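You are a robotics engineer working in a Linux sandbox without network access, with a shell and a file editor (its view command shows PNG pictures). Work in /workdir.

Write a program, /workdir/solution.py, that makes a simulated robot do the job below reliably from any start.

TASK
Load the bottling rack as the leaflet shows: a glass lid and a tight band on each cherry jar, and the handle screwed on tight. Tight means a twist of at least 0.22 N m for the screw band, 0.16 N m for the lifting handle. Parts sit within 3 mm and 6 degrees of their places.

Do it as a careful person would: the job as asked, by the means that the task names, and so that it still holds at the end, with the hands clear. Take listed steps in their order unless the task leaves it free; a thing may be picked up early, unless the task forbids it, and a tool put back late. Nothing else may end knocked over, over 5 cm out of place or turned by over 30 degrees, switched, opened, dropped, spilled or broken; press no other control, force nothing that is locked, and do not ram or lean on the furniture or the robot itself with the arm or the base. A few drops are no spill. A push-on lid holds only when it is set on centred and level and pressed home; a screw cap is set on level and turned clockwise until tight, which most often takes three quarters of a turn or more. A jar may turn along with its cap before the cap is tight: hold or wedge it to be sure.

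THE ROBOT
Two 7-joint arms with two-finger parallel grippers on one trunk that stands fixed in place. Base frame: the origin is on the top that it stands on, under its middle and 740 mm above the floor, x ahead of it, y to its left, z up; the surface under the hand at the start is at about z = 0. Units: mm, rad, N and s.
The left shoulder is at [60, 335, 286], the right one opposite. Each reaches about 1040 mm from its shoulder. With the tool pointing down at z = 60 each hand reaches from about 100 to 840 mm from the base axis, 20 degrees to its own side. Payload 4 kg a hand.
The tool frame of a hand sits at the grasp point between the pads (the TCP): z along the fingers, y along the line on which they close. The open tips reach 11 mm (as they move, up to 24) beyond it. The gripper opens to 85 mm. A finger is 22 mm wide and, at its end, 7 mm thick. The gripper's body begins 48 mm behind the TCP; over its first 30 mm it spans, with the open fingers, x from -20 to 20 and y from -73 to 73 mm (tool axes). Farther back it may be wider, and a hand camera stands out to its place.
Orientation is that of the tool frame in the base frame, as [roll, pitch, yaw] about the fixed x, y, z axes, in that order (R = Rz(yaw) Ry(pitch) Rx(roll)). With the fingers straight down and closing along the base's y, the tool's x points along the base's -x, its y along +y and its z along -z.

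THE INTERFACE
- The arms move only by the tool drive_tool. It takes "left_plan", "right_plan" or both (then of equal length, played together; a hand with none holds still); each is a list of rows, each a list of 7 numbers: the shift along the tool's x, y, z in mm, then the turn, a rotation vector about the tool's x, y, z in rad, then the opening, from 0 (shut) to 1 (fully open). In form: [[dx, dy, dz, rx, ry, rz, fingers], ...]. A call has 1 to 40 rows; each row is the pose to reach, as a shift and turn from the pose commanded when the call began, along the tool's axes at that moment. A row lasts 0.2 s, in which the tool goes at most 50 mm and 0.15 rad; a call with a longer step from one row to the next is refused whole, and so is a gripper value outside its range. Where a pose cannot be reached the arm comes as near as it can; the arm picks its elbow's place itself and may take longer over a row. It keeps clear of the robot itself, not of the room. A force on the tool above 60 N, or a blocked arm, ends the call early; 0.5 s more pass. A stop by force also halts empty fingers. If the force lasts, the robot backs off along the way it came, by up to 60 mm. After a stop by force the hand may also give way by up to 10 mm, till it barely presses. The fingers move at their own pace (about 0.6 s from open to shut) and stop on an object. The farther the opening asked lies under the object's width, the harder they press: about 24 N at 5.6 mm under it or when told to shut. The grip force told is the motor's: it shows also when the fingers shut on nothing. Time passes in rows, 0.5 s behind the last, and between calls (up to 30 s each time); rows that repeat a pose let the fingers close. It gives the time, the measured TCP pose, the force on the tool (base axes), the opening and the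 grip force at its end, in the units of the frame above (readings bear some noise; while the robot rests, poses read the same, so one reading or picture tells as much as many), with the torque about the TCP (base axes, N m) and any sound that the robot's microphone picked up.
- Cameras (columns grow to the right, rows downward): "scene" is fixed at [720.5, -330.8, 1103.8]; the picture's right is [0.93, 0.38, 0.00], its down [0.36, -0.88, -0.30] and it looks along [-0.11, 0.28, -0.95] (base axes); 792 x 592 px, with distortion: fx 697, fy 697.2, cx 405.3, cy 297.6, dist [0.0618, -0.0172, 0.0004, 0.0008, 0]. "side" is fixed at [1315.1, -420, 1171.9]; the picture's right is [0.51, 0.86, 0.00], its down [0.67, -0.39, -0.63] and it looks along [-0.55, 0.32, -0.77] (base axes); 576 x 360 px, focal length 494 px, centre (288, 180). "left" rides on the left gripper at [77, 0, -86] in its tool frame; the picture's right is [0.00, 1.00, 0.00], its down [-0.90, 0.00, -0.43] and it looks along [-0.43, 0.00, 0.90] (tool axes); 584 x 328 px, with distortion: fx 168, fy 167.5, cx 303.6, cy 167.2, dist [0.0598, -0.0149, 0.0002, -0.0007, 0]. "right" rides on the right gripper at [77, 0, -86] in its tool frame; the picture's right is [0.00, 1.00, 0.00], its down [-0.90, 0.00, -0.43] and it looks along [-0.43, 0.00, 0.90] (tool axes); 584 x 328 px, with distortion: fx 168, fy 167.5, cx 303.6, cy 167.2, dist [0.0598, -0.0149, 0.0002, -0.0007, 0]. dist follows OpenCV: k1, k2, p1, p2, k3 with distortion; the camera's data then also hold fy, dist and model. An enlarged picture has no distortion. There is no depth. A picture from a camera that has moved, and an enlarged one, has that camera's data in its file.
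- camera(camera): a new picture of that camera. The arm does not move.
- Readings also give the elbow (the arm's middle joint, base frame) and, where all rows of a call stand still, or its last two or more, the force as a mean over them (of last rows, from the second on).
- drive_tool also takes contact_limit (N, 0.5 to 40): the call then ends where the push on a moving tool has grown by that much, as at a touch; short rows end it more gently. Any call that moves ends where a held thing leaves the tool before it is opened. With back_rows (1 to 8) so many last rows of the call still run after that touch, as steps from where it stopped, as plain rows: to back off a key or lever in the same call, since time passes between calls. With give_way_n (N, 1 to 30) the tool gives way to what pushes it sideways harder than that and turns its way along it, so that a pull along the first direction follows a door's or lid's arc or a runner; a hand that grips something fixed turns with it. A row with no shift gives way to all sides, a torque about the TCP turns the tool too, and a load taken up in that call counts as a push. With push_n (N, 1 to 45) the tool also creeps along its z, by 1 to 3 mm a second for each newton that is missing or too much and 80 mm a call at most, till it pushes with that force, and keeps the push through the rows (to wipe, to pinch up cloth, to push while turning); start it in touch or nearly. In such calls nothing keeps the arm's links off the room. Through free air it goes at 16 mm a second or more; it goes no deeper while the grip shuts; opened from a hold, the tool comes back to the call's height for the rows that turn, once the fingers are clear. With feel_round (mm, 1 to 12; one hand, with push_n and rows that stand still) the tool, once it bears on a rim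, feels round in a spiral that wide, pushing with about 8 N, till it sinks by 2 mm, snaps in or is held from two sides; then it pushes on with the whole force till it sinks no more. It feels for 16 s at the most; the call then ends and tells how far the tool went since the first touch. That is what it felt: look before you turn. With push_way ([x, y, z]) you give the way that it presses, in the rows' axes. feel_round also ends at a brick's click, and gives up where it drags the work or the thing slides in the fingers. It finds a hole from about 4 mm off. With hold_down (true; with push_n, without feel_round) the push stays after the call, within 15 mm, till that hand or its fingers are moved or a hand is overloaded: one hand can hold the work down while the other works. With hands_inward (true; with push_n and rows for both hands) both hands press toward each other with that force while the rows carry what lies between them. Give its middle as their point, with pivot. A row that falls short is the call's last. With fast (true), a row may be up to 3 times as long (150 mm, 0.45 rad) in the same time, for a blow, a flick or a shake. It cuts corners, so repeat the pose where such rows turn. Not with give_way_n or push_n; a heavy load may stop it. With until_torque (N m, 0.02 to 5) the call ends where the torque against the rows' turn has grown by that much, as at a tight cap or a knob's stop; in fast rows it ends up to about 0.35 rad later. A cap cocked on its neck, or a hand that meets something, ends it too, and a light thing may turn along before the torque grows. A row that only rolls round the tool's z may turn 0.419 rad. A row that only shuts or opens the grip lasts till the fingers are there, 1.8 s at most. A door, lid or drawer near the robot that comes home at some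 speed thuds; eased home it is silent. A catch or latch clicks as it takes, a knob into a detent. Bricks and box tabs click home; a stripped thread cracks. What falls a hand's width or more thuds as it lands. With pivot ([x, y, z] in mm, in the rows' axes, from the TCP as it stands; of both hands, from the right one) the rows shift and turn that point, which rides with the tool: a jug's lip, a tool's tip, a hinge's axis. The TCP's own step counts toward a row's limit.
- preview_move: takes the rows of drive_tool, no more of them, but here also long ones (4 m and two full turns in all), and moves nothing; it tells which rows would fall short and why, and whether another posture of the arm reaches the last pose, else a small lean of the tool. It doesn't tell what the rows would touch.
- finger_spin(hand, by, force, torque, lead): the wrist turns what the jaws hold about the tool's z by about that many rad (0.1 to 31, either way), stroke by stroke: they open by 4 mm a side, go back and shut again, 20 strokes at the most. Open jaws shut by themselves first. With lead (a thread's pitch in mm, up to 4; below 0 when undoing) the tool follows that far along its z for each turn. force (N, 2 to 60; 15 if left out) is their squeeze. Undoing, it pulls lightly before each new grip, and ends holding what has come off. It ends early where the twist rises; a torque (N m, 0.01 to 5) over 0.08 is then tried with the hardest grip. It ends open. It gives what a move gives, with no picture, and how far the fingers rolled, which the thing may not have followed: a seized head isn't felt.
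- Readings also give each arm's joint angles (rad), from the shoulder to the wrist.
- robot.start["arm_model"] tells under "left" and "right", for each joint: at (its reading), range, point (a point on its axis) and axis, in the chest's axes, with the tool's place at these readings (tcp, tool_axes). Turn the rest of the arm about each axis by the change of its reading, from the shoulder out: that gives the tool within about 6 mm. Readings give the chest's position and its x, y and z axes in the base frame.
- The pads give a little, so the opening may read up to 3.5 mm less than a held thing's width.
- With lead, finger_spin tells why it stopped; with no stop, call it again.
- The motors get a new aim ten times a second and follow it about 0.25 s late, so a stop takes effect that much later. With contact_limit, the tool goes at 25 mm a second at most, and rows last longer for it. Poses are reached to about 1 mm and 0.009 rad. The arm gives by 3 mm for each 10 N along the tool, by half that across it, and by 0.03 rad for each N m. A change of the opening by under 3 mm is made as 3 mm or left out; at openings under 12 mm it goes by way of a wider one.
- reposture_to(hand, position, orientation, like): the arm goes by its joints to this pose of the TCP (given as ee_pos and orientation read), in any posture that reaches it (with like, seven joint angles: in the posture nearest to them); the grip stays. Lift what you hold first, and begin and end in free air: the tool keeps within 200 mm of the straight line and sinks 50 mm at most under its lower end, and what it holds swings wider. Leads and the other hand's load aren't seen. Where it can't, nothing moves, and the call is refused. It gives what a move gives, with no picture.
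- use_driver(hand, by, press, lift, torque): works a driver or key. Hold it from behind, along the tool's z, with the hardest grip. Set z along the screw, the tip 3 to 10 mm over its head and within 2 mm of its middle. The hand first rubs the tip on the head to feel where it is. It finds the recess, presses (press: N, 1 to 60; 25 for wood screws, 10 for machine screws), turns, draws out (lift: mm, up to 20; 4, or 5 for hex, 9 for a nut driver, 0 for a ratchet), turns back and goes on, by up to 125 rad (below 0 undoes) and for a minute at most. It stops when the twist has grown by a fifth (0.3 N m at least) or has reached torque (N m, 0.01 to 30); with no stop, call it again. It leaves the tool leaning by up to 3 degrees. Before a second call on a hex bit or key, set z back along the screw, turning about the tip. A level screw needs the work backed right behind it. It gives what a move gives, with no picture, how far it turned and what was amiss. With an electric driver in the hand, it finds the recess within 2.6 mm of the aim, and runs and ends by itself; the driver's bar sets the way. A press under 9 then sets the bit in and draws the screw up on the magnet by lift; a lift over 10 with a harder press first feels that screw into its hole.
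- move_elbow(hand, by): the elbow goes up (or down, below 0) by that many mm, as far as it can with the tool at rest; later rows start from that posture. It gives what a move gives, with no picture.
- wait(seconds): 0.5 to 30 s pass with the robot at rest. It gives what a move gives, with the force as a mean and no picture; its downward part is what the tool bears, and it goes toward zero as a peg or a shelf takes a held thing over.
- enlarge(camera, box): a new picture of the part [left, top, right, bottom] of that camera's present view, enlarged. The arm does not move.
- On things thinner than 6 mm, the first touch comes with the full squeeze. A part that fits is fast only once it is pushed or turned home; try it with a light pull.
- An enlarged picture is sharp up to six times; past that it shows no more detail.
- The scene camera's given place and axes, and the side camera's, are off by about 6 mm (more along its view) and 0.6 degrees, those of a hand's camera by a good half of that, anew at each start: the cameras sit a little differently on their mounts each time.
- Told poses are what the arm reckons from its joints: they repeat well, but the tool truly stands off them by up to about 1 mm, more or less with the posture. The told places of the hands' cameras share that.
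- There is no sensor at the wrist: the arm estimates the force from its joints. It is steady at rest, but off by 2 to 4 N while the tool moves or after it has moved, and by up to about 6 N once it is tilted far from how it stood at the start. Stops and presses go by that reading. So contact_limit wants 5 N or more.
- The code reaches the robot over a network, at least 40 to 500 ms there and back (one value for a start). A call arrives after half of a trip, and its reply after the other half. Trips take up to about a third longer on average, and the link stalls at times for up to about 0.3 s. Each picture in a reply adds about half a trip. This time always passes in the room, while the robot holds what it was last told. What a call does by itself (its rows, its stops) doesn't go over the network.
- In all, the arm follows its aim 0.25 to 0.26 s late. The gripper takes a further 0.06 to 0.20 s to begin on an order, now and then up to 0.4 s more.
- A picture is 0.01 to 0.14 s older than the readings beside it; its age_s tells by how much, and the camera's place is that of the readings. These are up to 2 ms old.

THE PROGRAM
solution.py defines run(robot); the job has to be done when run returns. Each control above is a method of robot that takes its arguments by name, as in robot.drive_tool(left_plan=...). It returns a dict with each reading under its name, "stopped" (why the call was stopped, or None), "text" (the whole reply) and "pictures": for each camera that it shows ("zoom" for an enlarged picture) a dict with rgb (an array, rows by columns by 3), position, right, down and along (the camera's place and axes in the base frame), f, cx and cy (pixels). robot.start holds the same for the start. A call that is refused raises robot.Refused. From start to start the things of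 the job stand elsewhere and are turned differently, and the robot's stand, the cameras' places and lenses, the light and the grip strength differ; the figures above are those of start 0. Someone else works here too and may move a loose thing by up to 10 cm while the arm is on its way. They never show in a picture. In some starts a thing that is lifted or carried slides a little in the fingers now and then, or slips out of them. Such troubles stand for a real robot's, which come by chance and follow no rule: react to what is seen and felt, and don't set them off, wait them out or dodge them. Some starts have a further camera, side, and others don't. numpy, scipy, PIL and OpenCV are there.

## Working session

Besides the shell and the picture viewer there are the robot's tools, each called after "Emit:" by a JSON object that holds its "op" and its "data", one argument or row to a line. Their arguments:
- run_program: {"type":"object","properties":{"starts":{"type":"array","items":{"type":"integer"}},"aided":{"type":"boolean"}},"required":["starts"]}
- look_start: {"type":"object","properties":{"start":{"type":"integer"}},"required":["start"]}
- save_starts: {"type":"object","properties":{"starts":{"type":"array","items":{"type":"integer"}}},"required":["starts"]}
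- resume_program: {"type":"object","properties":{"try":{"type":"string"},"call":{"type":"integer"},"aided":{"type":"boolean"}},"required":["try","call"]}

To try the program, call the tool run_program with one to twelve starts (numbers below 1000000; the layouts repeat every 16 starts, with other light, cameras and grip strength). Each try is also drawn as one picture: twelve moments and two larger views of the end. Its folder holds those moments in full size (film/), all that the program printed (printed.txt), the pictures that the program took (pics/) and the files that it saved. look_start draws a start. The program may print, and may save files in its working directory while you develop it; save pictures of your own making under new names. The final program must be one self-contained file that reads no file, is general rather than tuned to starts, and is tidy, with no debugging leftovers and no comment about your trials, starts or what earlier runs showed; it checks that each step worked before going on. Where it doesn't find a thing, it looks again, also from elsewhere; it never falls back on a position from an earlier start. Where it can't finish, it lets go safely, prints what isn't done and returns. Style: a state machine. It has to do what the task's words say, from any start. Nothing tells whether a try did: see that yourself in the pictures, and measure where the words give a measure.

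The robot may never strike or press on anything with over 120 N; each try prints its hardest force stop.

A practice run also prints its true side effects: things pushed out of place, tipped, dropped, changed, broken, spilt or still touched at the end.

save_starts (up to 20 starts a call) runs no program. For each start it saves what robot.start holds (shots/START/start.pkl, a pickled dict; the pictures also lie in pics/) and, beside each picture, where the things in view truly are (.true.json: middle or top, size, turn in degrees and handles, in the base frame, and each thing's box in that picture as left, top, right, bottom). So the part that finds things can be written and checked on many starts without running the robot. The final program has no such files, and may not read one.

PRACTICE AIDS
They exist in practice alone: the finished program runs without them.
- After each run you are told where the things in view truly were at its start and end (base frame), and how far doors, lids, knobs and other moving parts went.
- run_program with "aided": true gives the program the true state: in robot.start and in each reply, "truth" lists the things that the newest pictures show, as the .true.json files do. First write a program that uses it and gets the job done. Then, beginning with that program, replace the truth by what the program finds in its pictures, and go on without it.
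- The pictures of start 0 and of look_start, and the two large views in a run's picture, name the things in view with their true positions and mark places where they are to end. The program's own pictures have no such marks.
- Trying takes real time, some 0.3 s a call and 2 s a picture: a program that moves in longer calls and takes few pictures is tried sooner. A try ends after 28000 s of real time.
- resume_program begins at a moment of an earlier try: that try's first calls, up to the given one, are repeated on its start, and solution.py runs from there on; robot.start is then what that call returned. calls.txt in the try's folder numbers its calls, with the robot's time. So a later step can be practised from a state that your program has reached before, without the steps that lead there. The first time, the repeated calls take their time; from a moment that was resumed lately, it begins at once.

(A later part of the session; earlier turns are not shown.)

```bash
cd /workdir; ls; ls src dev; wc -l src/*; cat dev/build.sh
```

```text
__pycache__
dev
pics
runs
shots
solution.py
src
start0
summ.py
dev:
build.sh
cases.pkl
data.py
e1.py
e2.py
e3.py
e4.py
e5.py
e6.py
ed.py
f1.py
f2.py
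f3.py
f4.py
f5.py
f6.py
f7.py
f8.py
f9.py
fake.py
fk.sh
iktest.py
lab.py
mess.py
mont.py
plab.py
pr.sh
record.py
src_v1
sum.py
trace.py
truth_eyes.py
truth_things.py
vis.py
xlib.py

src:
a_base.py
b_eyes.py
b_find.py
b_vision.py
c_motion.py
d_plan.py
e_job.py
   249 src/a_base.py
   257 src/b_eyes.py
   311 src/b_find.py
   513 src/b_vision.py
   339 src/c_motion.py
   332 src/d_plan.py
   450 src/e_job.py
  2451 total
#!/bin/bash
cd /workdir
P="src/a_base.py src/c_motion.py src/b_vision.py src/b_find.py src/b_eyes.py src/d_plan.py src/e_job.py"
case $1 in
 dev) cat $P dev/trace.py dev/truth_things.py dev/record.py > solution.py;;
 mess) cat $P dev/mess.py dev/trace.py dev/truth_things.py dev/record.py > solution.py;;
 final) cat $P > solution.py;;
esac
python3 -m py_compile solution.py && wc -l solution.py
```

```bash
cd /workdir; cat src/a_base.py src/c_motion.py
```

```text
"""Loads the bottling rack: four jars, a glass lid and a tight band on each, then the handle.

Lengths are in mm and angles in rad. A pose is a 4 x 4 matrix in the base frame. The frame of
a thing sits in the middle of its foot, with z up along its axis.
"""
import itertools
from collections import Counter
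from copy import copy
from dataclasses import dataclass, field, replace
from enum import Enum, auto
from functools import cached_property, lru_cache, partial

import cv2
import numpy as np
from numpy.linalg import inv, norm
from scipy.spatial import ConvexHull
from scipy.spatial.transform import Rotation


class Setback(Exception):
    """A step did not go as planned."""


# ------------------------------------------------------------------------------- poses

TAU = 2 * np.pi
UP = np.array([0.0, 0.0, 1.0])
FLIP = np.diag([1.0, -1.0, -1.0, 1.0])


def shift(x=0.0, y=0.0, z=0.0):
    pose = np.eye(4)
    pose[:3, 3] = x, y, z
    return pose


def turn(x=0.0, y=0.0, z=0.0):
    """The pose of a rotation vector."""
    pose = np.eye(4)
    pose[:3, :3] = cv2.Rodrigues(np.array([x, y, z], float))[0]
    return pose


def rotation_vector(pose):
    return cv2.Rodrigues(np.ascontiguousarray(pose[:3, :3]))[0].ravel()


def carried(pose, points):
    """Points of the pose's frame, in the outer frame."""
    return np.asarray(points, float) @ pose[:3, :3].T + pose[:3, 3]


def wrapped(angle, period=TAU):
    return (angle + period / 2) % period - period / 2


def lean(pose):
    """The rotation vector that tips the vertical into the line of the pose's z axis."""
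    x, y, z = pose[:3, 2] * (1 if pose[2, 2] >= 0 else -1)
    side = np.hypot(x, y)
    return np.array([-y, x, 0.0]) * (np.arctan2(side, z) / side if side > 1e-9 else 1.0)


def tilt(pose):
    """The angle between the pose's z axis and the outer frame's."""
    return np.arccos(np.clip(pose[2, 2], -1, 1))


def heading(pose):
    """The compass direction of the pose's x axis, with its lean taken out."""
    x, y, _ = turn(*-lean(pose))[:3, :3] @ pose[:3, 0]
    return np.arctan2(y, x)


def upright(position, angle=0.0):
    return shift(*position) @ turn(z=angle)


def apart(a, b):
    """The level distance of two poses."""
    return norm(a[:2, 3] - b[:2, 3])


def ring(radius, z, count=16, start=0.0):
    angles = start + np.arange(count) * TAU / count
    return np.c_[radius * np.cos(angles), radius * np.sin(angles), np.full(count, float(z))]


def corners(x, y, z):
    return np.array(list(itertools.product(x, y, z)), float)


def spread(items, cost, count, alike):
    """The cheapest items, no two of them alike."""
    chosen = []
    for item in sorted(items, key=cost):
        if len(chosen) < count and not any(alike(item, other) for other in chosen):
            chosen.append(item)
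    return chosen


# ------------------------------------------------------------------------------- things

@dataclass(frozen=True)
class Kind:
    name: str
    radius: float      # of the footprint
    height: float
    width: float       # between the pads
    sides: int         # the number of headings from which it is grasped
    entry: float = 0   # height of its foot over the rack's foot where it first meets its seat,
    seat: float = 0    # where it is set on,
    home: float = 0    # and where it ends
    pitch: float = 0   # of its thread
    sag: float = 0     # how far it may slide down between the pads and still be held

    @property
    def round(self):
        return self.sides > 6

    @property
    def count(self):
        return len(POCKETS) if self in LAYERS else 1


JAR = Kind("jar", 29, 72, 50, 6, entry=24, seat=7, home=7, sag=26)
LID = Kind("lid", 21.5, 14, 43, 24, entry=79, seat=73, home=73)
BAND = Kind("band", 26, 21, 52, 24, entry=87, seat=76, home=68, pitch=5.0, sag=4)
HANDLE = Kind("handle", 34, 120, 18, 2, entry=24, seat=17, home=12, pitch=1.25, sag=14)
RACK = Kind("rack", 106, 24, 8, 2)
BOARD = Kind("board", 398, 10, 0, 2)
LEAFLET = Kind("leaflet", 231, 265, 0, 1)

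FLAT = np.radians(3.5)
TOPPLED = np.radians(40)
LAYERS = (JAR, LID, BAND)
PARTS = LAYERS + (HANDLE,)
POCKETS = ((43, 43), (-43, 43), (-43, -43), (43, -43))
STUD = len(POCKETS)
PLACES = POCKETS + ((0, 0),)
BOARD_HALF = np.array([370.0, 145.0])
RACK_FEET = corners((-70, 70), (-70, 70), (0,))
LEAFLET_HALF = np.array([210.0, 96.5])
LEAFLET_SLOPE = np.array([0.0, 153.0, LEAFLET.height])


@dataclass(eq=False)
class Thing:
    """A thing in a pose; its load are the things that ride on it, in its frame."""
    kind: Kind
    pose: np.ndarray
    load: tuple = None

    def solids(self):
        """Convex point sets that enclose the thing."""
        return [carried(self.pose, points) for points in outline(self.kind)]


@lru_cache(None)
def outline(kind):
    if kind is HANDLE:
        return [corners((-34, 34), (-9, 9), (102, 120)), np.r_[ring(9, 0), ring(9, 102)]]
    if kind is BOARD:
        return [corners(*np.outer(BOARD_HALF, (-1, 1)), (0, kind.height))]
    if kind is LEAFLET:
        length, depth = LEAFLET_HALF + 5
        return [corners((-length, length), (share * LEAFLET_SLOPE[1] - depth, depth),
                        (0, kind.height * (share + 0.04))) for share in np.arange(0, 1, 0.04)]
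    if kind is RACK:
        parts = [corners((-80, 80), (-80, 80), (0, 7)), ring(9, 12), ring(4, 24)]
        for x, y in POCKETS:
            rims = np.stack([ring(29.5, 23, 6), ring(33.5, 23, 6)], 1) + (x, y, 0)
            parts += [np.r_[rims[k - 1], rims[k]] for k in range(6)]
        return parts
    if kind is JAR:
        return [np.r_[ring(29, 0, 6), ring(29, 55, 6)], np.r_[ring(20, 55), ring(20, 72)]]
    return [np.r_[ring(kind.radius, 0), ring(kind.radius, kind.height)]]


@dataclass
class World:
    """What is believed to be where."""
    board: Thing = None
    leaflet: Thing = None
    rack: Thing = None
    loose: list = field(default_factory=list)
    stacks: list = field(default_factory=lambda: [[] for _ in PLACES])

    def seat(self, place, height):
        return self.rack.pose @ shift(*PLACES[place], height)

    def load(self):
        """The things that are on the rack, where they belong in its frame."""
        return tuple(Thing(kind, shift(*PLACES[place], kind.home))
                     for place, stack in enumerate(self.stacks) for kind in stack)

    def fitted(self, but=None):
        """The things that are on the rack, but for those at one place."""
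        return [Thing(kind, self.seat(place, kind.home))
                for place, stack in enumerate(self.stacks) if place != but for kind in stack]

    def fixtures(self):
        return [thing for thing in (self.board, self.leaflet, self.rack) if thing]

    def things(self):
        return self.fixtures() + self.loose + self.fitted()

    def missing(self, kind):
        """How many parts of a kind are neither on the rack nor known to lie about."""
        known = [thing.kind for thing in self.loose + list(self.load())].count(kind)
        return max(kind.count - known, 0)

    @property
    def lacks_parts(self):
        return any(map(self.missing, PARTS))

    def inside_board(self, points):
        """How far points lie inside the board's edge; below 0 outside."""
        return (BOARD_HALF - np.abs(carried(inv(self.board.pose), points)[..., :2])).min(axis=-1)

    def inside_rack(self, points):
        return 80 - np.abs(carried(inv(self.rack.pose), points)[..., :2]).max(axis=-1)

    def ground(self, points, margin=0.0):
        """The height of the table or the board, taken as wider by a margin."""
        return BOARD.height * (self.inside_board(points) > -margin)

    def is_flat(self, rack):
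        """Whether a rack in a pose has all its feet on the board, or lies wholly beside it."""
        return tilt(rack) < np.radians(2) and (
            self.inside_board(carried(rack, RACK_FEET)).min() > 0
            or self.inside_board(carried(rack, RACK_FEET * 8 / 7)).max() < 0)

    def settled(self, rack, leaning):
        """The pose of a rack, brought down on the ground."""
        feet = carried(rack, RACK_FEET)
        if leaning:
            return shift(z=(self.ground(feet) - feet[:, 2]).max()) @ rack
        return upright((*rack[:2, 3], self.ground(rack[:3, 3])), heading(rack))

    def places_for(self, kind):
        """The places of the rack that are ready for a kind of part."""
        if kind is HANDLE:
            return [] if self.stacks[STUD] else [STUD]
        return [place for place in range(STUD) if len(self.stacks[place]) == LAYERS.index(kind)]

    def next_kind(self):
        """The kind of part that the leaflet asks for next."""
        return next((kind for kind in PARTS if self.places_for(kind)), None)

# ------------------------------------------------------------------------------- free space

FULL_OPENING = 85.0


def finger_reach(width):
    """How far the finger tips stand out beyond the TCP at an opening."""
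    return np.sqrt(57.15 ** 2 - (width / 2 - 5.7) ** 2) - 32.75


def hand_boxes(width):
    """Fingers, links and camera as boxes (x range, y range, z range) in the tool frame."""
    half, tip = width / 2, finger_reach(width)
    span = max(67, half + 32.5)
    fingers = [((-11, 11), (half, half + 7.5), (tip - 38, tip)),
               ((-11, 11), (half, half + 13.5), (tip - 42, tip - 7)),
               ((-14, 14), (half, half + 29), (tip - 60, tip - 40))]
    return fingers + [(x, (-y[1], -y[0]), z) for x, y, z in fingers] + [
        ((-20, 20), (-span, span), (-95, -40)), ((-56, -30), (-18, 18), (-123, -80)),
        ((62, 100), (-14, 14), (-120, -80)), ((38, 82), (-46, 46), (-190, -130))]


@lru_cache(None)
def hand_cloud(width):
    """Points on the hand's surface in the tool frame, densest at the finger tips."""
    clouds = [ring(39 if z > -150 else 48, z, 20) for z in range(-85, -360, -22)]
    for box in hand_boxes(width):
        spacing = 5 if box[2][1] > 0 else 12 if box[2][0] > -130 else 30
        points = corners(*(np.linspace(a, b, int((b - a) / spacing) + 2) for a, b in box))
        clouds.append(points[(points[:, :, None] == np.array(box)).any(axis=(1, 2))])
    return np.concatenate(clouds)


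@lru_cache(None)
def thing_cloud(kind):
    """Points on the outside of a thing, in its frame."""
    points = np.concatenate(outline(kind))
    if kind is RACK:
        edge = np.linspace(-80, 80, 17)
        points = np.r_[corners(edge, (-80, 80), (0,)), corners((-80, 80), edge, (0,))]
    return np.r_[points, ring(min(kind.radius, kind.width / 2), 0)]


class Terrain:
    """The height of whatever stands at each place of the table."""
    CELL = 2.0
    ORIGIN = np.array([-250.0, -850.0])
    SHAPE = (700, 850)
    TRUNK = ((0, 0, 55), (60, 330, 55), (60, -330, 55))

    def __init__(self, things):
        grid = np.zeros(self.SHAPE, np.float32)
        solids = [solid for thing in things for solid in thing.solids()]
        solids += [ring(radius, 330) + (x, y, 0) for x, y, radius in self.TRUNK]
        for solid in sorted(solids, key=lambda points: points[:, 2].max()):
            cells = np.rint((solid[:, :2] - self.ORIGIN) / self.CELL).astype(np.int32)
            cv2.fillConvexPoly(grid, cv2.convexHull(cells[:, ::-1].copy()), solid[:, 2].max())
        self.grids = {0: grid}

    def gap(self, points, margin):
        """The least height of points (..., n, 3) over all that stands within the margin."""
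        if margin not in self.grids:
            size = 2 * int(margin / self.CELL) + 1
            disc = cv2.getStructuringElement(cv2.MORPH_ELLIPSE, (size, size))
            self.grids[margin] = cv2.dilate(self.grids[0], disc)
        cells = np.rint((points[..., :2] - self.ORIGIN) / self.CELL).astype(int)
        cells = np.clip(cells, 0, np.array(self.SHAPE) - 1)
        return (points[..., 2] - self.grids[margin][cells[..., 0], cells[..., 1]]).min(axis=-1)

    def height(self, point, margin):
        """The height of the tallest thing within the margin of a point."""
        return point[2] - self.gap(point[None], margin)

    def crowding(self, cloud, poses):
        """A cost for how close the cloud comes to the things; infinite where it meets one."""
        points = np.concatenate([carried(pose, cloud) for pose in poses])
        for margin, cost in ((14, 0.0), (8, 0.5), (4, 2.0), (0, 5.0)):
            if self.gap(points, margin) > 1:
                return cost
        return np.inf

    def routes(self, arm, cloud, start, goal, roll, gap, step, floor):
        """Paths from start to goal over or round the things: a low one, and one farther out."""
        a, b = start[:3, 3], goal[:3, 3]
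        length = apart(start, goal)
        leans = lean(start), lean(goal)
        count = int(max(length / step, (abs(roll) + norm(leans[1] - leans[0])) / 0.13)) + 2
        shares = np.linspace(0, 1, 2 * count + 1)
        turns = np.array([turn(*(leans[0] + share * (leans[1] - leans[0])))
                          @ turn(z=heading(start) + share * roll) @ FLIP for share in shares])
        clouds = cloud @ turns[:, :3, :3].transpose(0, 2, 1)
        aside = np.cross(UP, b - a) / max(length, 1)
        ways = []
        for bow in (0, -40, 40, -80, 80, -140, 140):
            if abs(bow) > 0.6 * length:
                continue
            points = a + np.outer(shares, b - a) + np.outer(bow * np.sin(np.pi * shares), aside)
            points[:, 2] = max(min(a[2], b[2]), floor)
            points[:, 2] += np.maximum(gap - self.gap(clouds + points[:, None], 14), 0)
            points[:, 2] = np.maximum(points[:, 2], arm.lowest(points, turns[:, :3, 2]))
            points[[0, -1], 2] = np.maximum(points[[0, -1], 2], (a[2], b[2]))
            run = np.r_[0, np.cumsum(norm(np.diff(points[:, :2], axis=0), axis=1))]
            away = np.maximum(np.abs(run - run[:, None]) - 15, 0)
            z = (points[:, 2] - away).max(axis=1)
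            points[:, 2] = np.minimum(np.maximum.accumulate(z),
                                      np.maximum.accumulate(z[::-1])[::-1])
            strides = norm(np.diff(np.r_[[a], points, [b]], axis=0), axis=1)
            heights = np.r_[points[:, 2], b[2]] - min(a[2], b[2])
            ways.append((strides @ (1 + heights / 40), points))
        lowest = min(ways, key=lambda way: way[0])[1]
        outer = max(ways, key=lambda way: norm((way[1][count] - arm.shoulder)[:2]))[1]
        for points in (lowest,) if outer is lowest else (lowest, outer):
            turns[:, :3, 3] = points
            yield [turns[0].copy(), *turns[::2].copy(), goal]


def in_steps(start, path, step, swing=0.14):
    """The path with poses put in between, so that no stride is longer than asked."""
    poses = []
    for a, b in zip([start, *path], path):
        stride, spin = b[:3, 3] - a[:3, 3], rotation_vector(inv(a) @ b)
        count = int(max(norm(stride) / step, norm(spin) / swing)) + 1
        poses += [shift(*stride * k / count) @ a @ turn(*spin * k / count)
                  for k in range(1, count + 1)]
    return poses


def as_rows(start, poses, opening):
    """Rows for the tool drive; their rotation vectors run on smoothly past half a turn."""
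    rows, last = [], np.zeros(3)
    for move in inv(start) @ np.array(poses):
        spin = rotation_vector(move)
        last = min(spin, spin * (1 - TAU / max(norm(spin), 1e-9)) if spin.any() else spin,
                   key=lambda option: norm(option - last))
        rows.append([float(value) for value in (*move[:3, 3], *last, opening)])
    return rows


# ------------------------------------------------------------------------------- arms

class Link:
    """Calls the robot and keeps its newest readings."""

    def __init__(self, robot):
        self.robot = robot
        self.readings = dict(robot.start)

    def call(self, name, **arguments):
        try:
            reply = getattr(self.robot, name)(**arguments)
        except self.robot.Refused as refusal:
            raise Setback(f"{name} was refused: {refusal}") from refusal
        self.readings.update(reply)
        return reply


class Arm:
    """One arm with its hand: its kinematics and its basic moves."""
    REST = np.array([-0.6, 0.03, 0.0, 1.66, 0.0, 1.45, 0.0])
    WRIST = 309.5

    def __init__(self, link, side):
        self.link, self.side = link, side
        start = link.robot.start
        model = {key: np.array(value) for key, value in start["arm_model"][side].items()}
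        self.chest = shift(*start["chest position"])
        self.chest[:3, :3] = np.array(start["chest axes"]).T
        self.tool = shift(*model["tcp"])
        self.tool[:3, :3] = model["tool_axes"].T
        self.zero, self.limits = model["at"], model["range"]
        self.axes, self.pivots = model["axis"], model["point"]
        self.cross = np.array([np.cross(np.eye(3), axis) for axis in self.axes])
        self.shoulder = carried(self.chest, self.pivots[1])
        self.roll_sign = np.sign(self.axes[6] @ self.tool[:3, 2])
        self.rest = self.forward(self.REST)[0]
        self.opening = min(self.width / FULL_OPENING, 1.0)

    def reading(self, name):
        return np.array(self.link.readings[f"{self.side}_{name}"], float)

    @property
    def pose(self):
        pose = shift(*self.reading("ee_pos"))
        pose[:3, :3] = Rotation.from_euler("xyz", self.reading("orientation")).as_matrix()
        return pose

    @property
    def joints(self):
        return self.reading("joint angles")

    @property
    def width(self):
        return float(self.reading("grip_width"))

    @property
    def twist(self):
        """The torque against a clockwise turn of the tool, in N m."""
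        return -self.reading("ft_torque") @ self.pose[:3, 2]

    @property
    def resting(self):
        return (norm(self.pose[:3, 3] - self.rest[:3, 3]) < 30
                and np.abs(self.joints - self.REST).max() < 0.4)

    @property
    def cramped(self):
        """Whether the elbow has swung far round or the wrist is near to flipping over."""
        joints = self.joints
        return not self.resting and (abs(joints[4]) > 1.3 or joints[5] < 0.35)

    def forward(self, joints):
        """The tool's pose, and each joint's axis and pivot."""
        angles = (joints - self.zero)[:, None, None]
        links = np.tile(np.eye(4), (7, 1, 1))
        links[:, :3, :3] += np.sin(angles) * self.cross
        links[:, :3, :3] += (1 - np.cos(angles)) * (self.cross @ self.cross)
        links[:, :3, 3] = self.pivots - np.einsum("kij,kj->ki", links[:, :3, :3], self.pivots)
        frames = np.array(list(itertools.accumulate([self.chest, *links], np.matmul))[1:])
        axes = np.einsum("kij,kj->ki", frames[:, :3, :3], self.axes)
        pivots = np.einsum("kij,kj->ki", frames[:, :3, :3], self.pivots) + frames[:, :3, 3]
        return frames[-1] @ self.tool, axes, pivots

    def solids(self):
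        """Convex point sets that enclose the arm with its hand."""
        pivots = self.forward(self.joints)[2]
        spine = [(*self.shoulder[:2], 0), *pivots[[1, 3, 5]], carried(self.pose, (0, 0, -30))]
        ball = np.r_[ring(72, 0, 8), ring(42, 58, 4), ring(42, -58, 4)]
        return [np.r_[ball + a, ball + b] for a, b in zip(spine, spine[1:])]

    def follow(self, joints, path):
        """The joint angles after a path, or None if it leads to a limit or a bad posture."""
        for goal in in_steps(self.forward(joints)[0], path, 50):
            before = joints
            for _ in range(8):
                pose, axes, pivots = self.forward(joints)
                error = np.r_[(goal[:3, 3] - pose[:3, 3]) / 1000,
                              0.3 * rotation_vector(goal[:3, :3] @ pose[:3, :3].T)]
                if norm(error) < 1e-3:
                    break
                slope = np.r_[np.cross(axes, pose[:3, 3] - pivots).T / 1000, 0.3 * axes.T]
                joints = joints + slope.T @ np.linalg.solve(
                    slope @ slope.T + 1e-4 * np.eye(6), error)
            else:
                return None
            room = np.minimum(joints - self.limits[:, 0], self.limits[:, 1] - joints)
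            if (room.min() < 0.1 or joints[1] < -0.3 or pivots[3, 2] < 330
                    or np.abs(joints - before).max() > 0.6):
                return None
        return joints

    def strain(self, *poses):
        """A cost for poses near the ends of the arm's reach; infinite beyond them."""
        spans = [norm(carried(pose, (0, 0, -self.WRIST)) - self.shoulder) for pose in poses]
        if max(spans) > 718 or min(spans) < 282:
            return np.inf
        return (max(0, max(spans) - 660) / 40) ** 2 + (max(0, 400 - min(spans)) / 60) ** 2

    def lowest(self, points, axes):
        """The least heights of the TCP over points at which the wrist clears the shoulder."""
        level = norm((points - self.WRIST * axes - self.shoulder)[:, :2], axis=1)
        rise = np.sqrt(np.maximum(295 ** 2 - level ** 2, 0))
        return np.where(rise > 0, self.shoulder[2] + rise + self.WRIST * axes[:, 2], 0)

    def roll_between(self, joints, start, goal):
        """The change of heading from start to goal that keeps the last joint in its range."""
        bearings = [np.arctan2(*(pose[:2, 3] - self.shoulder[:2])[::-1]) for pose in (start, goal)]
        swing = wrapped(bearings[1] - bearings[0])
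        wound = -self.roll_sign * joints[6]
        return wrapped(wound + heading(goal) - heading(start) - swing) - wound + swing

    def can_follow(self, path):
        """Whether the robot itself finds the whole path in reach."""
        poses = in_steps(self.pose, path, 60, 0.4)
        picks = np.unique(np.linspace(0, len(poses) - 1, 40).round().astype(int))
        rows = as_rows(self.pose, [poses[k] for k in picks], self.opening)
        reply = self.link.call("preview_move", **{f"{self.side}_plan": rows})
        return "fall short" not in reply["text"]

    def drive(self, rows, **options):
        """Play rows; gives the reason if they were stopped."""
        return self.link.call("drive_tool", **{f"{self.side}_plan": rows}, **options)["stopped"]

    def move(self, path, step=45, opening=None):
        """Go along a path through free air."""
        if opening is not None:
            self.opening = min(opening / FULL_OPENING, 1.0)
        poses = in_steps(self.pose, path, step) + [path[-1]]
        while poses:
            rows = as_rows(self.pose, poses[:40], self.opening)
            rows = list(itertools.takewhile(lambda r: norm(r[3:6]) < 2.95, rows))
            stopped = self.drive(rows)
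            if stopped:
                raise Setback(f"the {self.side} arm was stopped: {stopped}")
            if norm(self.pose[:3, 3] - poses[len(rows) - 1][:3, 3]) > 10:
                raise Setback(f"the {self.side} arm fell short")
            del poses[:len(rows)]

    def feel_to(self, goal, limit):
        """Go slowly toward a pose till a touch; gives the distance that is left."""
        poses = in_steps(self.pose, [goal], max(4, norm(goal[:3, 3] - self.pose[:3, 3]) / 35))
        stopped = self.drive(as_rows(self.pose, poses, self.opening), contact_limit=limit)
        if stopped and "as much as was asked" not in stopped:
            raise Setback(f"the {self.side} arm was stopped: {stopped}")
        return norm(goal[:3, 3] - self.pose[:3, 3])

    def grip(self, width):
        """Open the fingers to a width, or shut them."""
        self.opening = min(width / FULL_OPENING, 1.0)
        self.drive([[0.0] * 6 + [self.opening]] * 2)

    def roll(self, angle, lead=0.0, rate=0.4, **options):
        """Roll about the tool's z, clockwise for a tool that points down, following a thread.

        Gives the angle that the tool rolled and the reason if it was stopped."""
        count = int(abs(angle) / rate) + 1
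        before, joint = self.pose, self.joints[6]
        stopped = self.drive([[0.0, 0.0, float(part * lead / TAU), 0.0, 0.0, float(part),
                               self.opening] for part in np.linspace(0, angle, count + 1)[1:]],
                             **options)
        guess = (self.joints[6] - joint) * self.roll_sign * 1.2
        return guess + wrapped(heading(before) - heading(self.pose) - guess), stopped

    def room_to_roll(self, sense):
        """The angle that the tool can roll from here in the sense +1 or -1."""
        joints, pose, angle = self.joints, self.pose, 0.0
        while angle < TAU:
            joints = self.follow(joints, [pose @ turn(z=sense * (angle + 0.2))])
            if joints is None or abs(joints[6]) > 2.8 and joints[6] * sense * self.roll_sign > 0:
                break
            angle += 0.2
        return angle

    def reset_posture(self):
        """Go by the joints to the rest posture; only from high up."""
        angles = Rotation.from_matrix(self.rest[:3, :3]).as_euler("xyz")
        self.link.call("reposture_to", hand=self.side, position=self.rest[:3, 3].tolist(),
                       orientation=angles.tolist(), like=self.REST.tolist())
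```

```bash
cd /workdir; cat src/d_plan.py
```

```text
# ------------------------------------------------------------------------------- planning

PLAY = 12           # the fingers open this much wider than a thing
LIFT = 16           # a thing that cannot sag is raised this far before it travels
HOVER = 9           # and stops this far over its seat
FIRST_TURN = 0.9    # takes a screwed part into its thread
MOST_LEAN = np.radians(62)


@dataclass(frozen=True)
class Grip:
    """Where the pads meet a thing."""
    width: float
    height: float           # on the thing's axis, where a point of the pads lies:
    depth: float = 4.5      # this far behind their tips
    side: float = 0         # and this far off their middle
    heading: float = 0      # of the first side from which it is taken
    least_pitch: float = 0

    def hold(self, angle, pitch=0.0):
        """The tool's pose in the thing's frame, for a heading and a lean about the pads' axis."""
        return (turn(z=self.heading + angle) @ shift(z=self.height) @ turn(y=pitch) @ FLIP
                @ shift(self.side, 0, self.depth - finger_reach(self.width)))


# The grips on each kind of thing, the best first.
GRIPS = {
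    JAR: [Grip(width, height, 10, heading=angle)
          for width, angle in ((JAR.width, 0), (58, TAU / 12)) for height in (33, 43, 24)],
    LID: [Grip(LID.width, height, side=side)
          for height, side in ((10, 0), (10, 8), (10, -8), (6.5, 8), (6.5, -8))],
    BAND: [Grip(BAND.width, 10.5, side=side) for side in (0, 8, -8)],
    HANDLE: [Grip(HANDLE.width, 102.5)] + [
        Grip(8, 60, side=side, heading=TAU / 4, least_pitch=0.65) for side in (0, 8, -8)],
    RACK: [Grip(RACK.width, 18, heading=TAU / 4)]}

# The leans at which a part may be let go on the board. A lid or band drops flat from the small
# ones; on its side or upside down it waits to be taken again.
ON_ITS_SIDE, UPSIDE_DOWN = TAU / 4, TAU / 2
RESTS = {LID: (0, 0.17, 0.35, 0.7, 1.05, 1.3, UPSIDE_DOWN),
         BAND: (0, 0.17, 0.35, 0.7, ON_ITS_SIDE, UPSIDE_DOWN)}


@dataclass
class Plan:
    """How one thing is taken and where it is set down."""
    arm: Arm
    thing: Thing
    hold: np.ndarray            # the tool's pose in the thing's frame
    width: float                # between the pads
    goal: np.ndarray = None     # the thing's pose when it is set down
    place: int = None           # on the rack; None for a free spot
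    cost: float = 0.0

    @property
    def kind(self):
        return self.thing.kind

    @property
    def grasp(self):
        return self.thing.pose @ self.hold

    @property
    def release(self):
        return self.goal @ self.hold

    @property
    def hover(self):
        if self.place is None:
            return shift(z=HOVER) @ self.release
        return self.goal @ shift(z=HOVER + self.kind.entry - self.kind.seat) @ self.hold

    @property
    def arrival(self):
        """Where the way ends: high enough for a thing that has sagged."""
        return shift(z=self.kind.sag) @ self.hover

    @property
    def load(self):
        """Points on the hand and on the thing that it holds, sagged or not, in the tool frame."""
        cloud = thing_cloud(self.kind)
        return np.r_[hand_cloud(self.width),
                     carried(inv(self.hold), np.r_[cloud, cloud - self.kind.sag * UP])]

    def drawn_back(self, tool, gap=45):
        """The pose behind a tool pose at which the finger tips clear the thing by a gap."""
        top = carried(inv(self.hold), thing_cloud(self.kind))[:, 2].min()
        return tool @ shift(z=top - finger_reach(self.width) - gap)


def plain_hold(kind, angle=0.0):
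    return GRIPS[kind][0].hold(angle)


def headings(kind):
    return np.arange(kind.sides) * TAU / kind.sides


def best_spots(spots):
    return spread(spots, lambda spot: spot[0], 5, lambda a, b: apart(a[1], b[1]) < 40)


class Planner:
    """Chooses the arm, the grasp, the place and the way."""

    def __init__(self, world, arms):
        self.world, self.arms = world, arms
        self.failed = []    # tool poses at which a grasp has come to nothing

    def terrain(self, without=None, place=None):
        """The terrain but for one thing and for what sits at one place of the rack."""
        world = self.world
        things = [thing for thing in world.fixtures() + world.loose if thing is not without]
        return Terrain(things + world.fitted(but=place))

    def has_the_table(self, arm):
        return all(other.resting for other in self.arms if other is not arm)

    def travel(self, arm, joints, goal, terrain, load=None):
        """The way to a tool pose and the joint angles at its end, or None for both.

        An empty hand keeps high up while a part lies where it is not known."""
        start = arm.forward(joints)[0]
        roll = arm.roll_between(joints, start, goal)
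        if load is None:
            hand = np.r_[hand_cloud(FULL_OPENING), hand_cloud(55), hand_cloud(20)[::3]]
            paths = terrain.routes(arm, hand, start, goal, roll, gap=25, step=45,
                                   floor=170 if self.world.lacks_parts else 0)
        else:
            paths = terrain.routes(arm, load, start, goal, roll, gap=11, step=30, floor=0)
        for path in paths:
            after = arm.follow(joints, path)
            if after is not None:
                return path, after
        return None, None

    def way_to_view(self, arm, station):
        """A way to a tool pose near a station, at which the open hand is clear of all things."""
        terrain, hand, goals = self.terrain(), hand_cloud(FULL_OPENING), []
        for offset in grid(120, 40):
            goal = shift(*offset) @ station
            rise = max(25 - terrain.gap(carried(goal, hand), 30), 0)
            goal = shift(z=rise) @ goal
            goals.append((rise + 0.7 * norm(offset) + 20 * arm.strain(goal), goal))
        for cost, goal in spread(goals, lambda goal: goal[0], 3, lambda a, b: apart(a[1], b[1]) < 60):
            path, _ = self.travel(arm, arm.joints, goal, terrain) if cost < np.inf else (None, None)
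            if path and arm.can_follow(path):
                return path
        return None

    def hand_cost(self, plan, tool, terrain):
        """A cost for taking or leaving a plan's thing at a tool pose."""
        back = plan.drawn_back(tool)
        strain = plan.arm.strain(tool, back)
        if strain == np.inf:
            return strain
        between = shift(*(back[:3, 3] - tool[:3, 3]) / 3) @ tool
        cloud = np.r_[hand_cloud(plan.width), hand_cloud(plan.width + PLAY)]
        return strain + terrain.crowding(cloud, (tool, between, back))

    def grasps(self, thing, terrain, grips, pitches):
        """Plans without a goal, one for each way to take the thing."""
        plans = []
        for (rank, grip), angle, pitch in itertools.product(
                enumerate(grips), headings(thing.kind), pitches):
            hold = grip.hold(angle, pitch)
            tool = thing.pose @ hold
            if abs(pitch) < grip.least_pitch or tilt(tool @ FLIP) > MOST_LEAN:
                continue
            cost = 0.7 * min(rank, 2) + 3 * abs(pitch) + 1.5 * tilt(tool @ FLIP) + 4 * sum(
                apart(tool, other) < 15 and norm(rotation_vector(inv(tool) @ other)) < 0.4
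                for other in self.failed)
            for arm in self.arms:
                plan = Plan(arm, thing, hold, grip.width)
                plan.cost = cost + self.hand_cost(plan, tool, terrain)
                if plan.cost < np.inf:
                    roll = arm.roll_between(arm.joints, arm.pose, tool)
                    wound = abs(roll - arm.roll_sign * arm.joints[6])
                    plan.cost += 0.4 * abs(roll) + max(0, wound - 2) + 1.5 * arm.resting
                    plans.append(plan)
        return spread(plans, lambda plan: plan.cost, 24, lambda a, b: (
            a.arm is b.arm and norm(rotation_vector(inv(a.hold) @ b.hold)) < 0.33
            and abs(a.hold[2, 3] - b.hold[2, 3]) < 8))

    def plain_grasps(self, thing, terrain):
        """The grasps along a part's axis."""
        grips = [grip for grip in GRIPS[thing.kind] if not grip.side and not grip.heading]
        return self.grasps(thing, terrain, grips, [0.0])

    def with_goal(self, plan, goal, place, terrain):
        """The plan completed by a goal."""
        plan = replace(plan, goal=goal, place=place)
        roll = wrapped(heading(plan.release) - heading(plan.grasp))
        plan.cost += 0.6 * abs(roll) + self.hand_cost(plan, plan.release, terrain)
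        return plan

    def carry(self, plan, joints, terrain):
        """The way from a grasp to over the goal, if the arm can finish from there."""
        arm = plan.arm
        lifted = shift(z=LIFT + 1.6 * plan.kind.sag) @ arm.forward(joints)[0]
        joints = arm.follow(joints, [lifted])
        if joints is None:
            return None
        path, joints = self.travel(arm, joints, plan.arrival, terrain, plan.load)
        if path is None:
            return None
        screwed = plan.kind.pitch and plan.place is not None
        last = plan.release @ turn(z=FIRST_TURN if screwed else 0)
        if arm.follow(joints, [plan.release, last, plan.drawn_back(last)]) is None:
            return None
        return [lifted, *path]

    def first_feasible(self, plans, terrain):
        """The cheapest plan that the arm can carry out from where it is."""
        surroundings = self.terrain()
        arrivals, tries = {}, Counter()
        for plan in sorted((p for p in plans if p.cost < np.inf), key=lambda p: p.cost):
            arm, key = plan.arm, (plan.arm, id(plan.hold))
            if key not in arrivals:
                way, joints = self.travel(arm, arm.joints, plan.drawn_back(plan.grasp),
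                                          surroundings)
                arrivals[key] = way, arm.follow(joints, [plan.grasp]) if way else None
            way, joints = arrivals[key]
            tries[key] += 1
            if joints is None or tries[key] > 12:
                continue
            onward = self.carry(plan, joints, terrain)
            if onward and (not self.has_the_table(arm)
                           or arm.can_follow([*way, plan.grasp, *onward, plan.release])):
                return plan
        return None

    def candidates(self, kind):
        """The loose parts of a kind: first what has fallen on the rack, then the handiest."""
        world, busy = self.world, [arm for arm in self.arms if not arm.resting]

        def effort(thing):
            strain = sum(min(2, arm.strain(thing.pose @ plain_hold(kind))) for arm in busy)
            return (world.inside_rack(thing.pose[:3, 3]) < 0,
                    apart(thing.pose, world.rack.pose) + 100 * strain)

        return sorted((thing for thing in world.loose if thing.kind is kind), key=effort)

    def fitting(self, thing):
        """A plan that takes a flat-lying part straight to a place on the rack."""
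        if tilt(thing.pose) > FLAT:
            return None
        world, kind, terrain = self.world, thing.kind, self.terrain(without=thing)
        grasps = self.plain_grasps(thing, terrain)
        angles = headings(kind)[::max(1, kind.sides // 8)]
        for place in sorted(world.places_for(kind),
                            key=lambda place: -apart(world.seat(place, 0), thing.pose)):
            if terrain.gap(carried(world.seat(place, kind.entry + 5), thing_cloud(kind)), 0) < 0:
                continue
            seat, beside = world.seat(place, kind.seat), self.terrain(thing, place)
            plan = self.first_feasible([self.with_goal(grasp, seat @ turn(z=angle), place, beside)
                                        for grasp in grasps for angle in angles], terrain)
            if plan:
                return plan
        return None

    def retaking(self, thing, place):
        """A plan that takes hold of a screwed part where it sits on the rack."""
        terrain = self.terrain(place=place)
        return self.first_feasible([self.with_goal(grasp, thing.pose, place, terrain)
                                    for grasp in self.plain_grasps(thing, terrain)], terrain)

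    def board_spots(self, border, spacing):
        points = corners(*(np.arange(border - half, half - border + 1, spacing)
                           for half in BOARD_HALF), (BOARD.height,))
        return [upright(point) for point in carried(self.world.board.pose, points)]

    def free_spots(self, thing):
        """Clear, flat spots on the board from which the part can be taken to the rack."""
        world, kind = self.world, thing.kind
        terrain = Terrain([other for other in world.things() if other not in (thing, world.board)])
        seats = [world.seat(place, kind.seat) @ plain_hold(kind)
                 for place in world.places_for(kind) or range(STUD)]
        to_rack = {arm: min(map(arm.strain, seats)) for arm in self.arms}
        room = kind.radius + (8 if tilt(thing.pose) < TOPPLED else 25)
        disc = np.concatenate([ring(radius, 5, 24) for radius in np.linspace(0, room, 5)])
        spots = []
        for spot in self.board_spots(40, 15):
            tool = spot @ plain_hold(kind)
            cost = terrain.crowding(disc, [spot]) + min(
                arm.strain(tool, shift(z=70) @ tool) + to_rack[arm] for arm in self.arms)
            if cost < np.inf and apart(spot, thing.pose) > 30:
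                spots.append((2 * cost + apart(spot, thing.pose) / 60
                              + apart(spot, world.rack.pose) / 150, spot))
        return best_spots(spots)

    def rack_spots(self):
        """Clear spots on the board where the rack stands on all its feet."""
        world, rack = self.world, self.world.rack
        terrain = Terrain([thing for thing in world.things() if thing not in (rack, world.board)])
        plate = corners(*[np.linspace(-84, 84, 15)] * 2, (5,))
        spots = []
        for spot in self.board_spots(88, 10):
            spot = spot @ turn(z=heading(rack.pose))
            cost = terrain.crowding(plate, [spot])
            if cost < np.inf and world.inside_board(carried(spot, RACK_FEET)).min() > 8:
                spots.append((cost + apart(spot, rack.pose) / 30, spot))
        return best_spots(spots)

    def settings(self, grasp, spots, terrain):
        """Plans that set a grasped thing on the spots; those that right it most are the cheapest."""
        kind, hold, pose = grasp.kind, grasp.hold, grasp.thing.pose
        pitch, plans = tilt(hold @ FLIP), []
        rolls = ((0,) if kind is RACK else (0, -0.7, 0.7) if tilt(pose) < TOPPLED
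                 else np.arange(8) * TAU / 8)
        for rest in RESTS.get(kind, (0,)):
            gains = rest < max(0.36, tilt(pose) - 0.5)
            if not (-0.01 < pitch - rest < MOST_LEAN if gains else abs(pitch - rest) < 0.6):
                continue
            leaning = grounded(kind, turn(*-rest * np.sign(hold[2, 0] + 1e-6) * hold[:3, 1]))
            for (cost, spot), roll in itertools.product(spots, rolls):
                goal = upright(spot[:3, 3], heading(pose) + roll) @ leaning
                plans.append(self.with_goal(grasp, goal, None, terrain))
                plans[-1].cost += cost + 4 * rest + 2 * max(pitch - rest - 0.6, 0) + 20 * (not gains)
        return plans

    def staging(self, thing):
        """A plan that moves a thing to a spot where it lies flat and in good reach."""
        kind, terrain = thing.kind, self.terrain(without=thing)
        spots = self.rack_spots() if kind is RACK else self.free_spots(thing)
        most = 0 if kind is RACK else 5 if tilt(thing.pose) < TOPPLED else 18 if kind.round else 6
        grasps = self.grasps(thing, terrain, GRIPS[kind],
                             np.radians(10) * np.arange(-most, most + 1))
        return self.first_feasible(
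            [plan for grasp in grasps for plan in self.settings(grasp, spots, terrain)], terrain)
```

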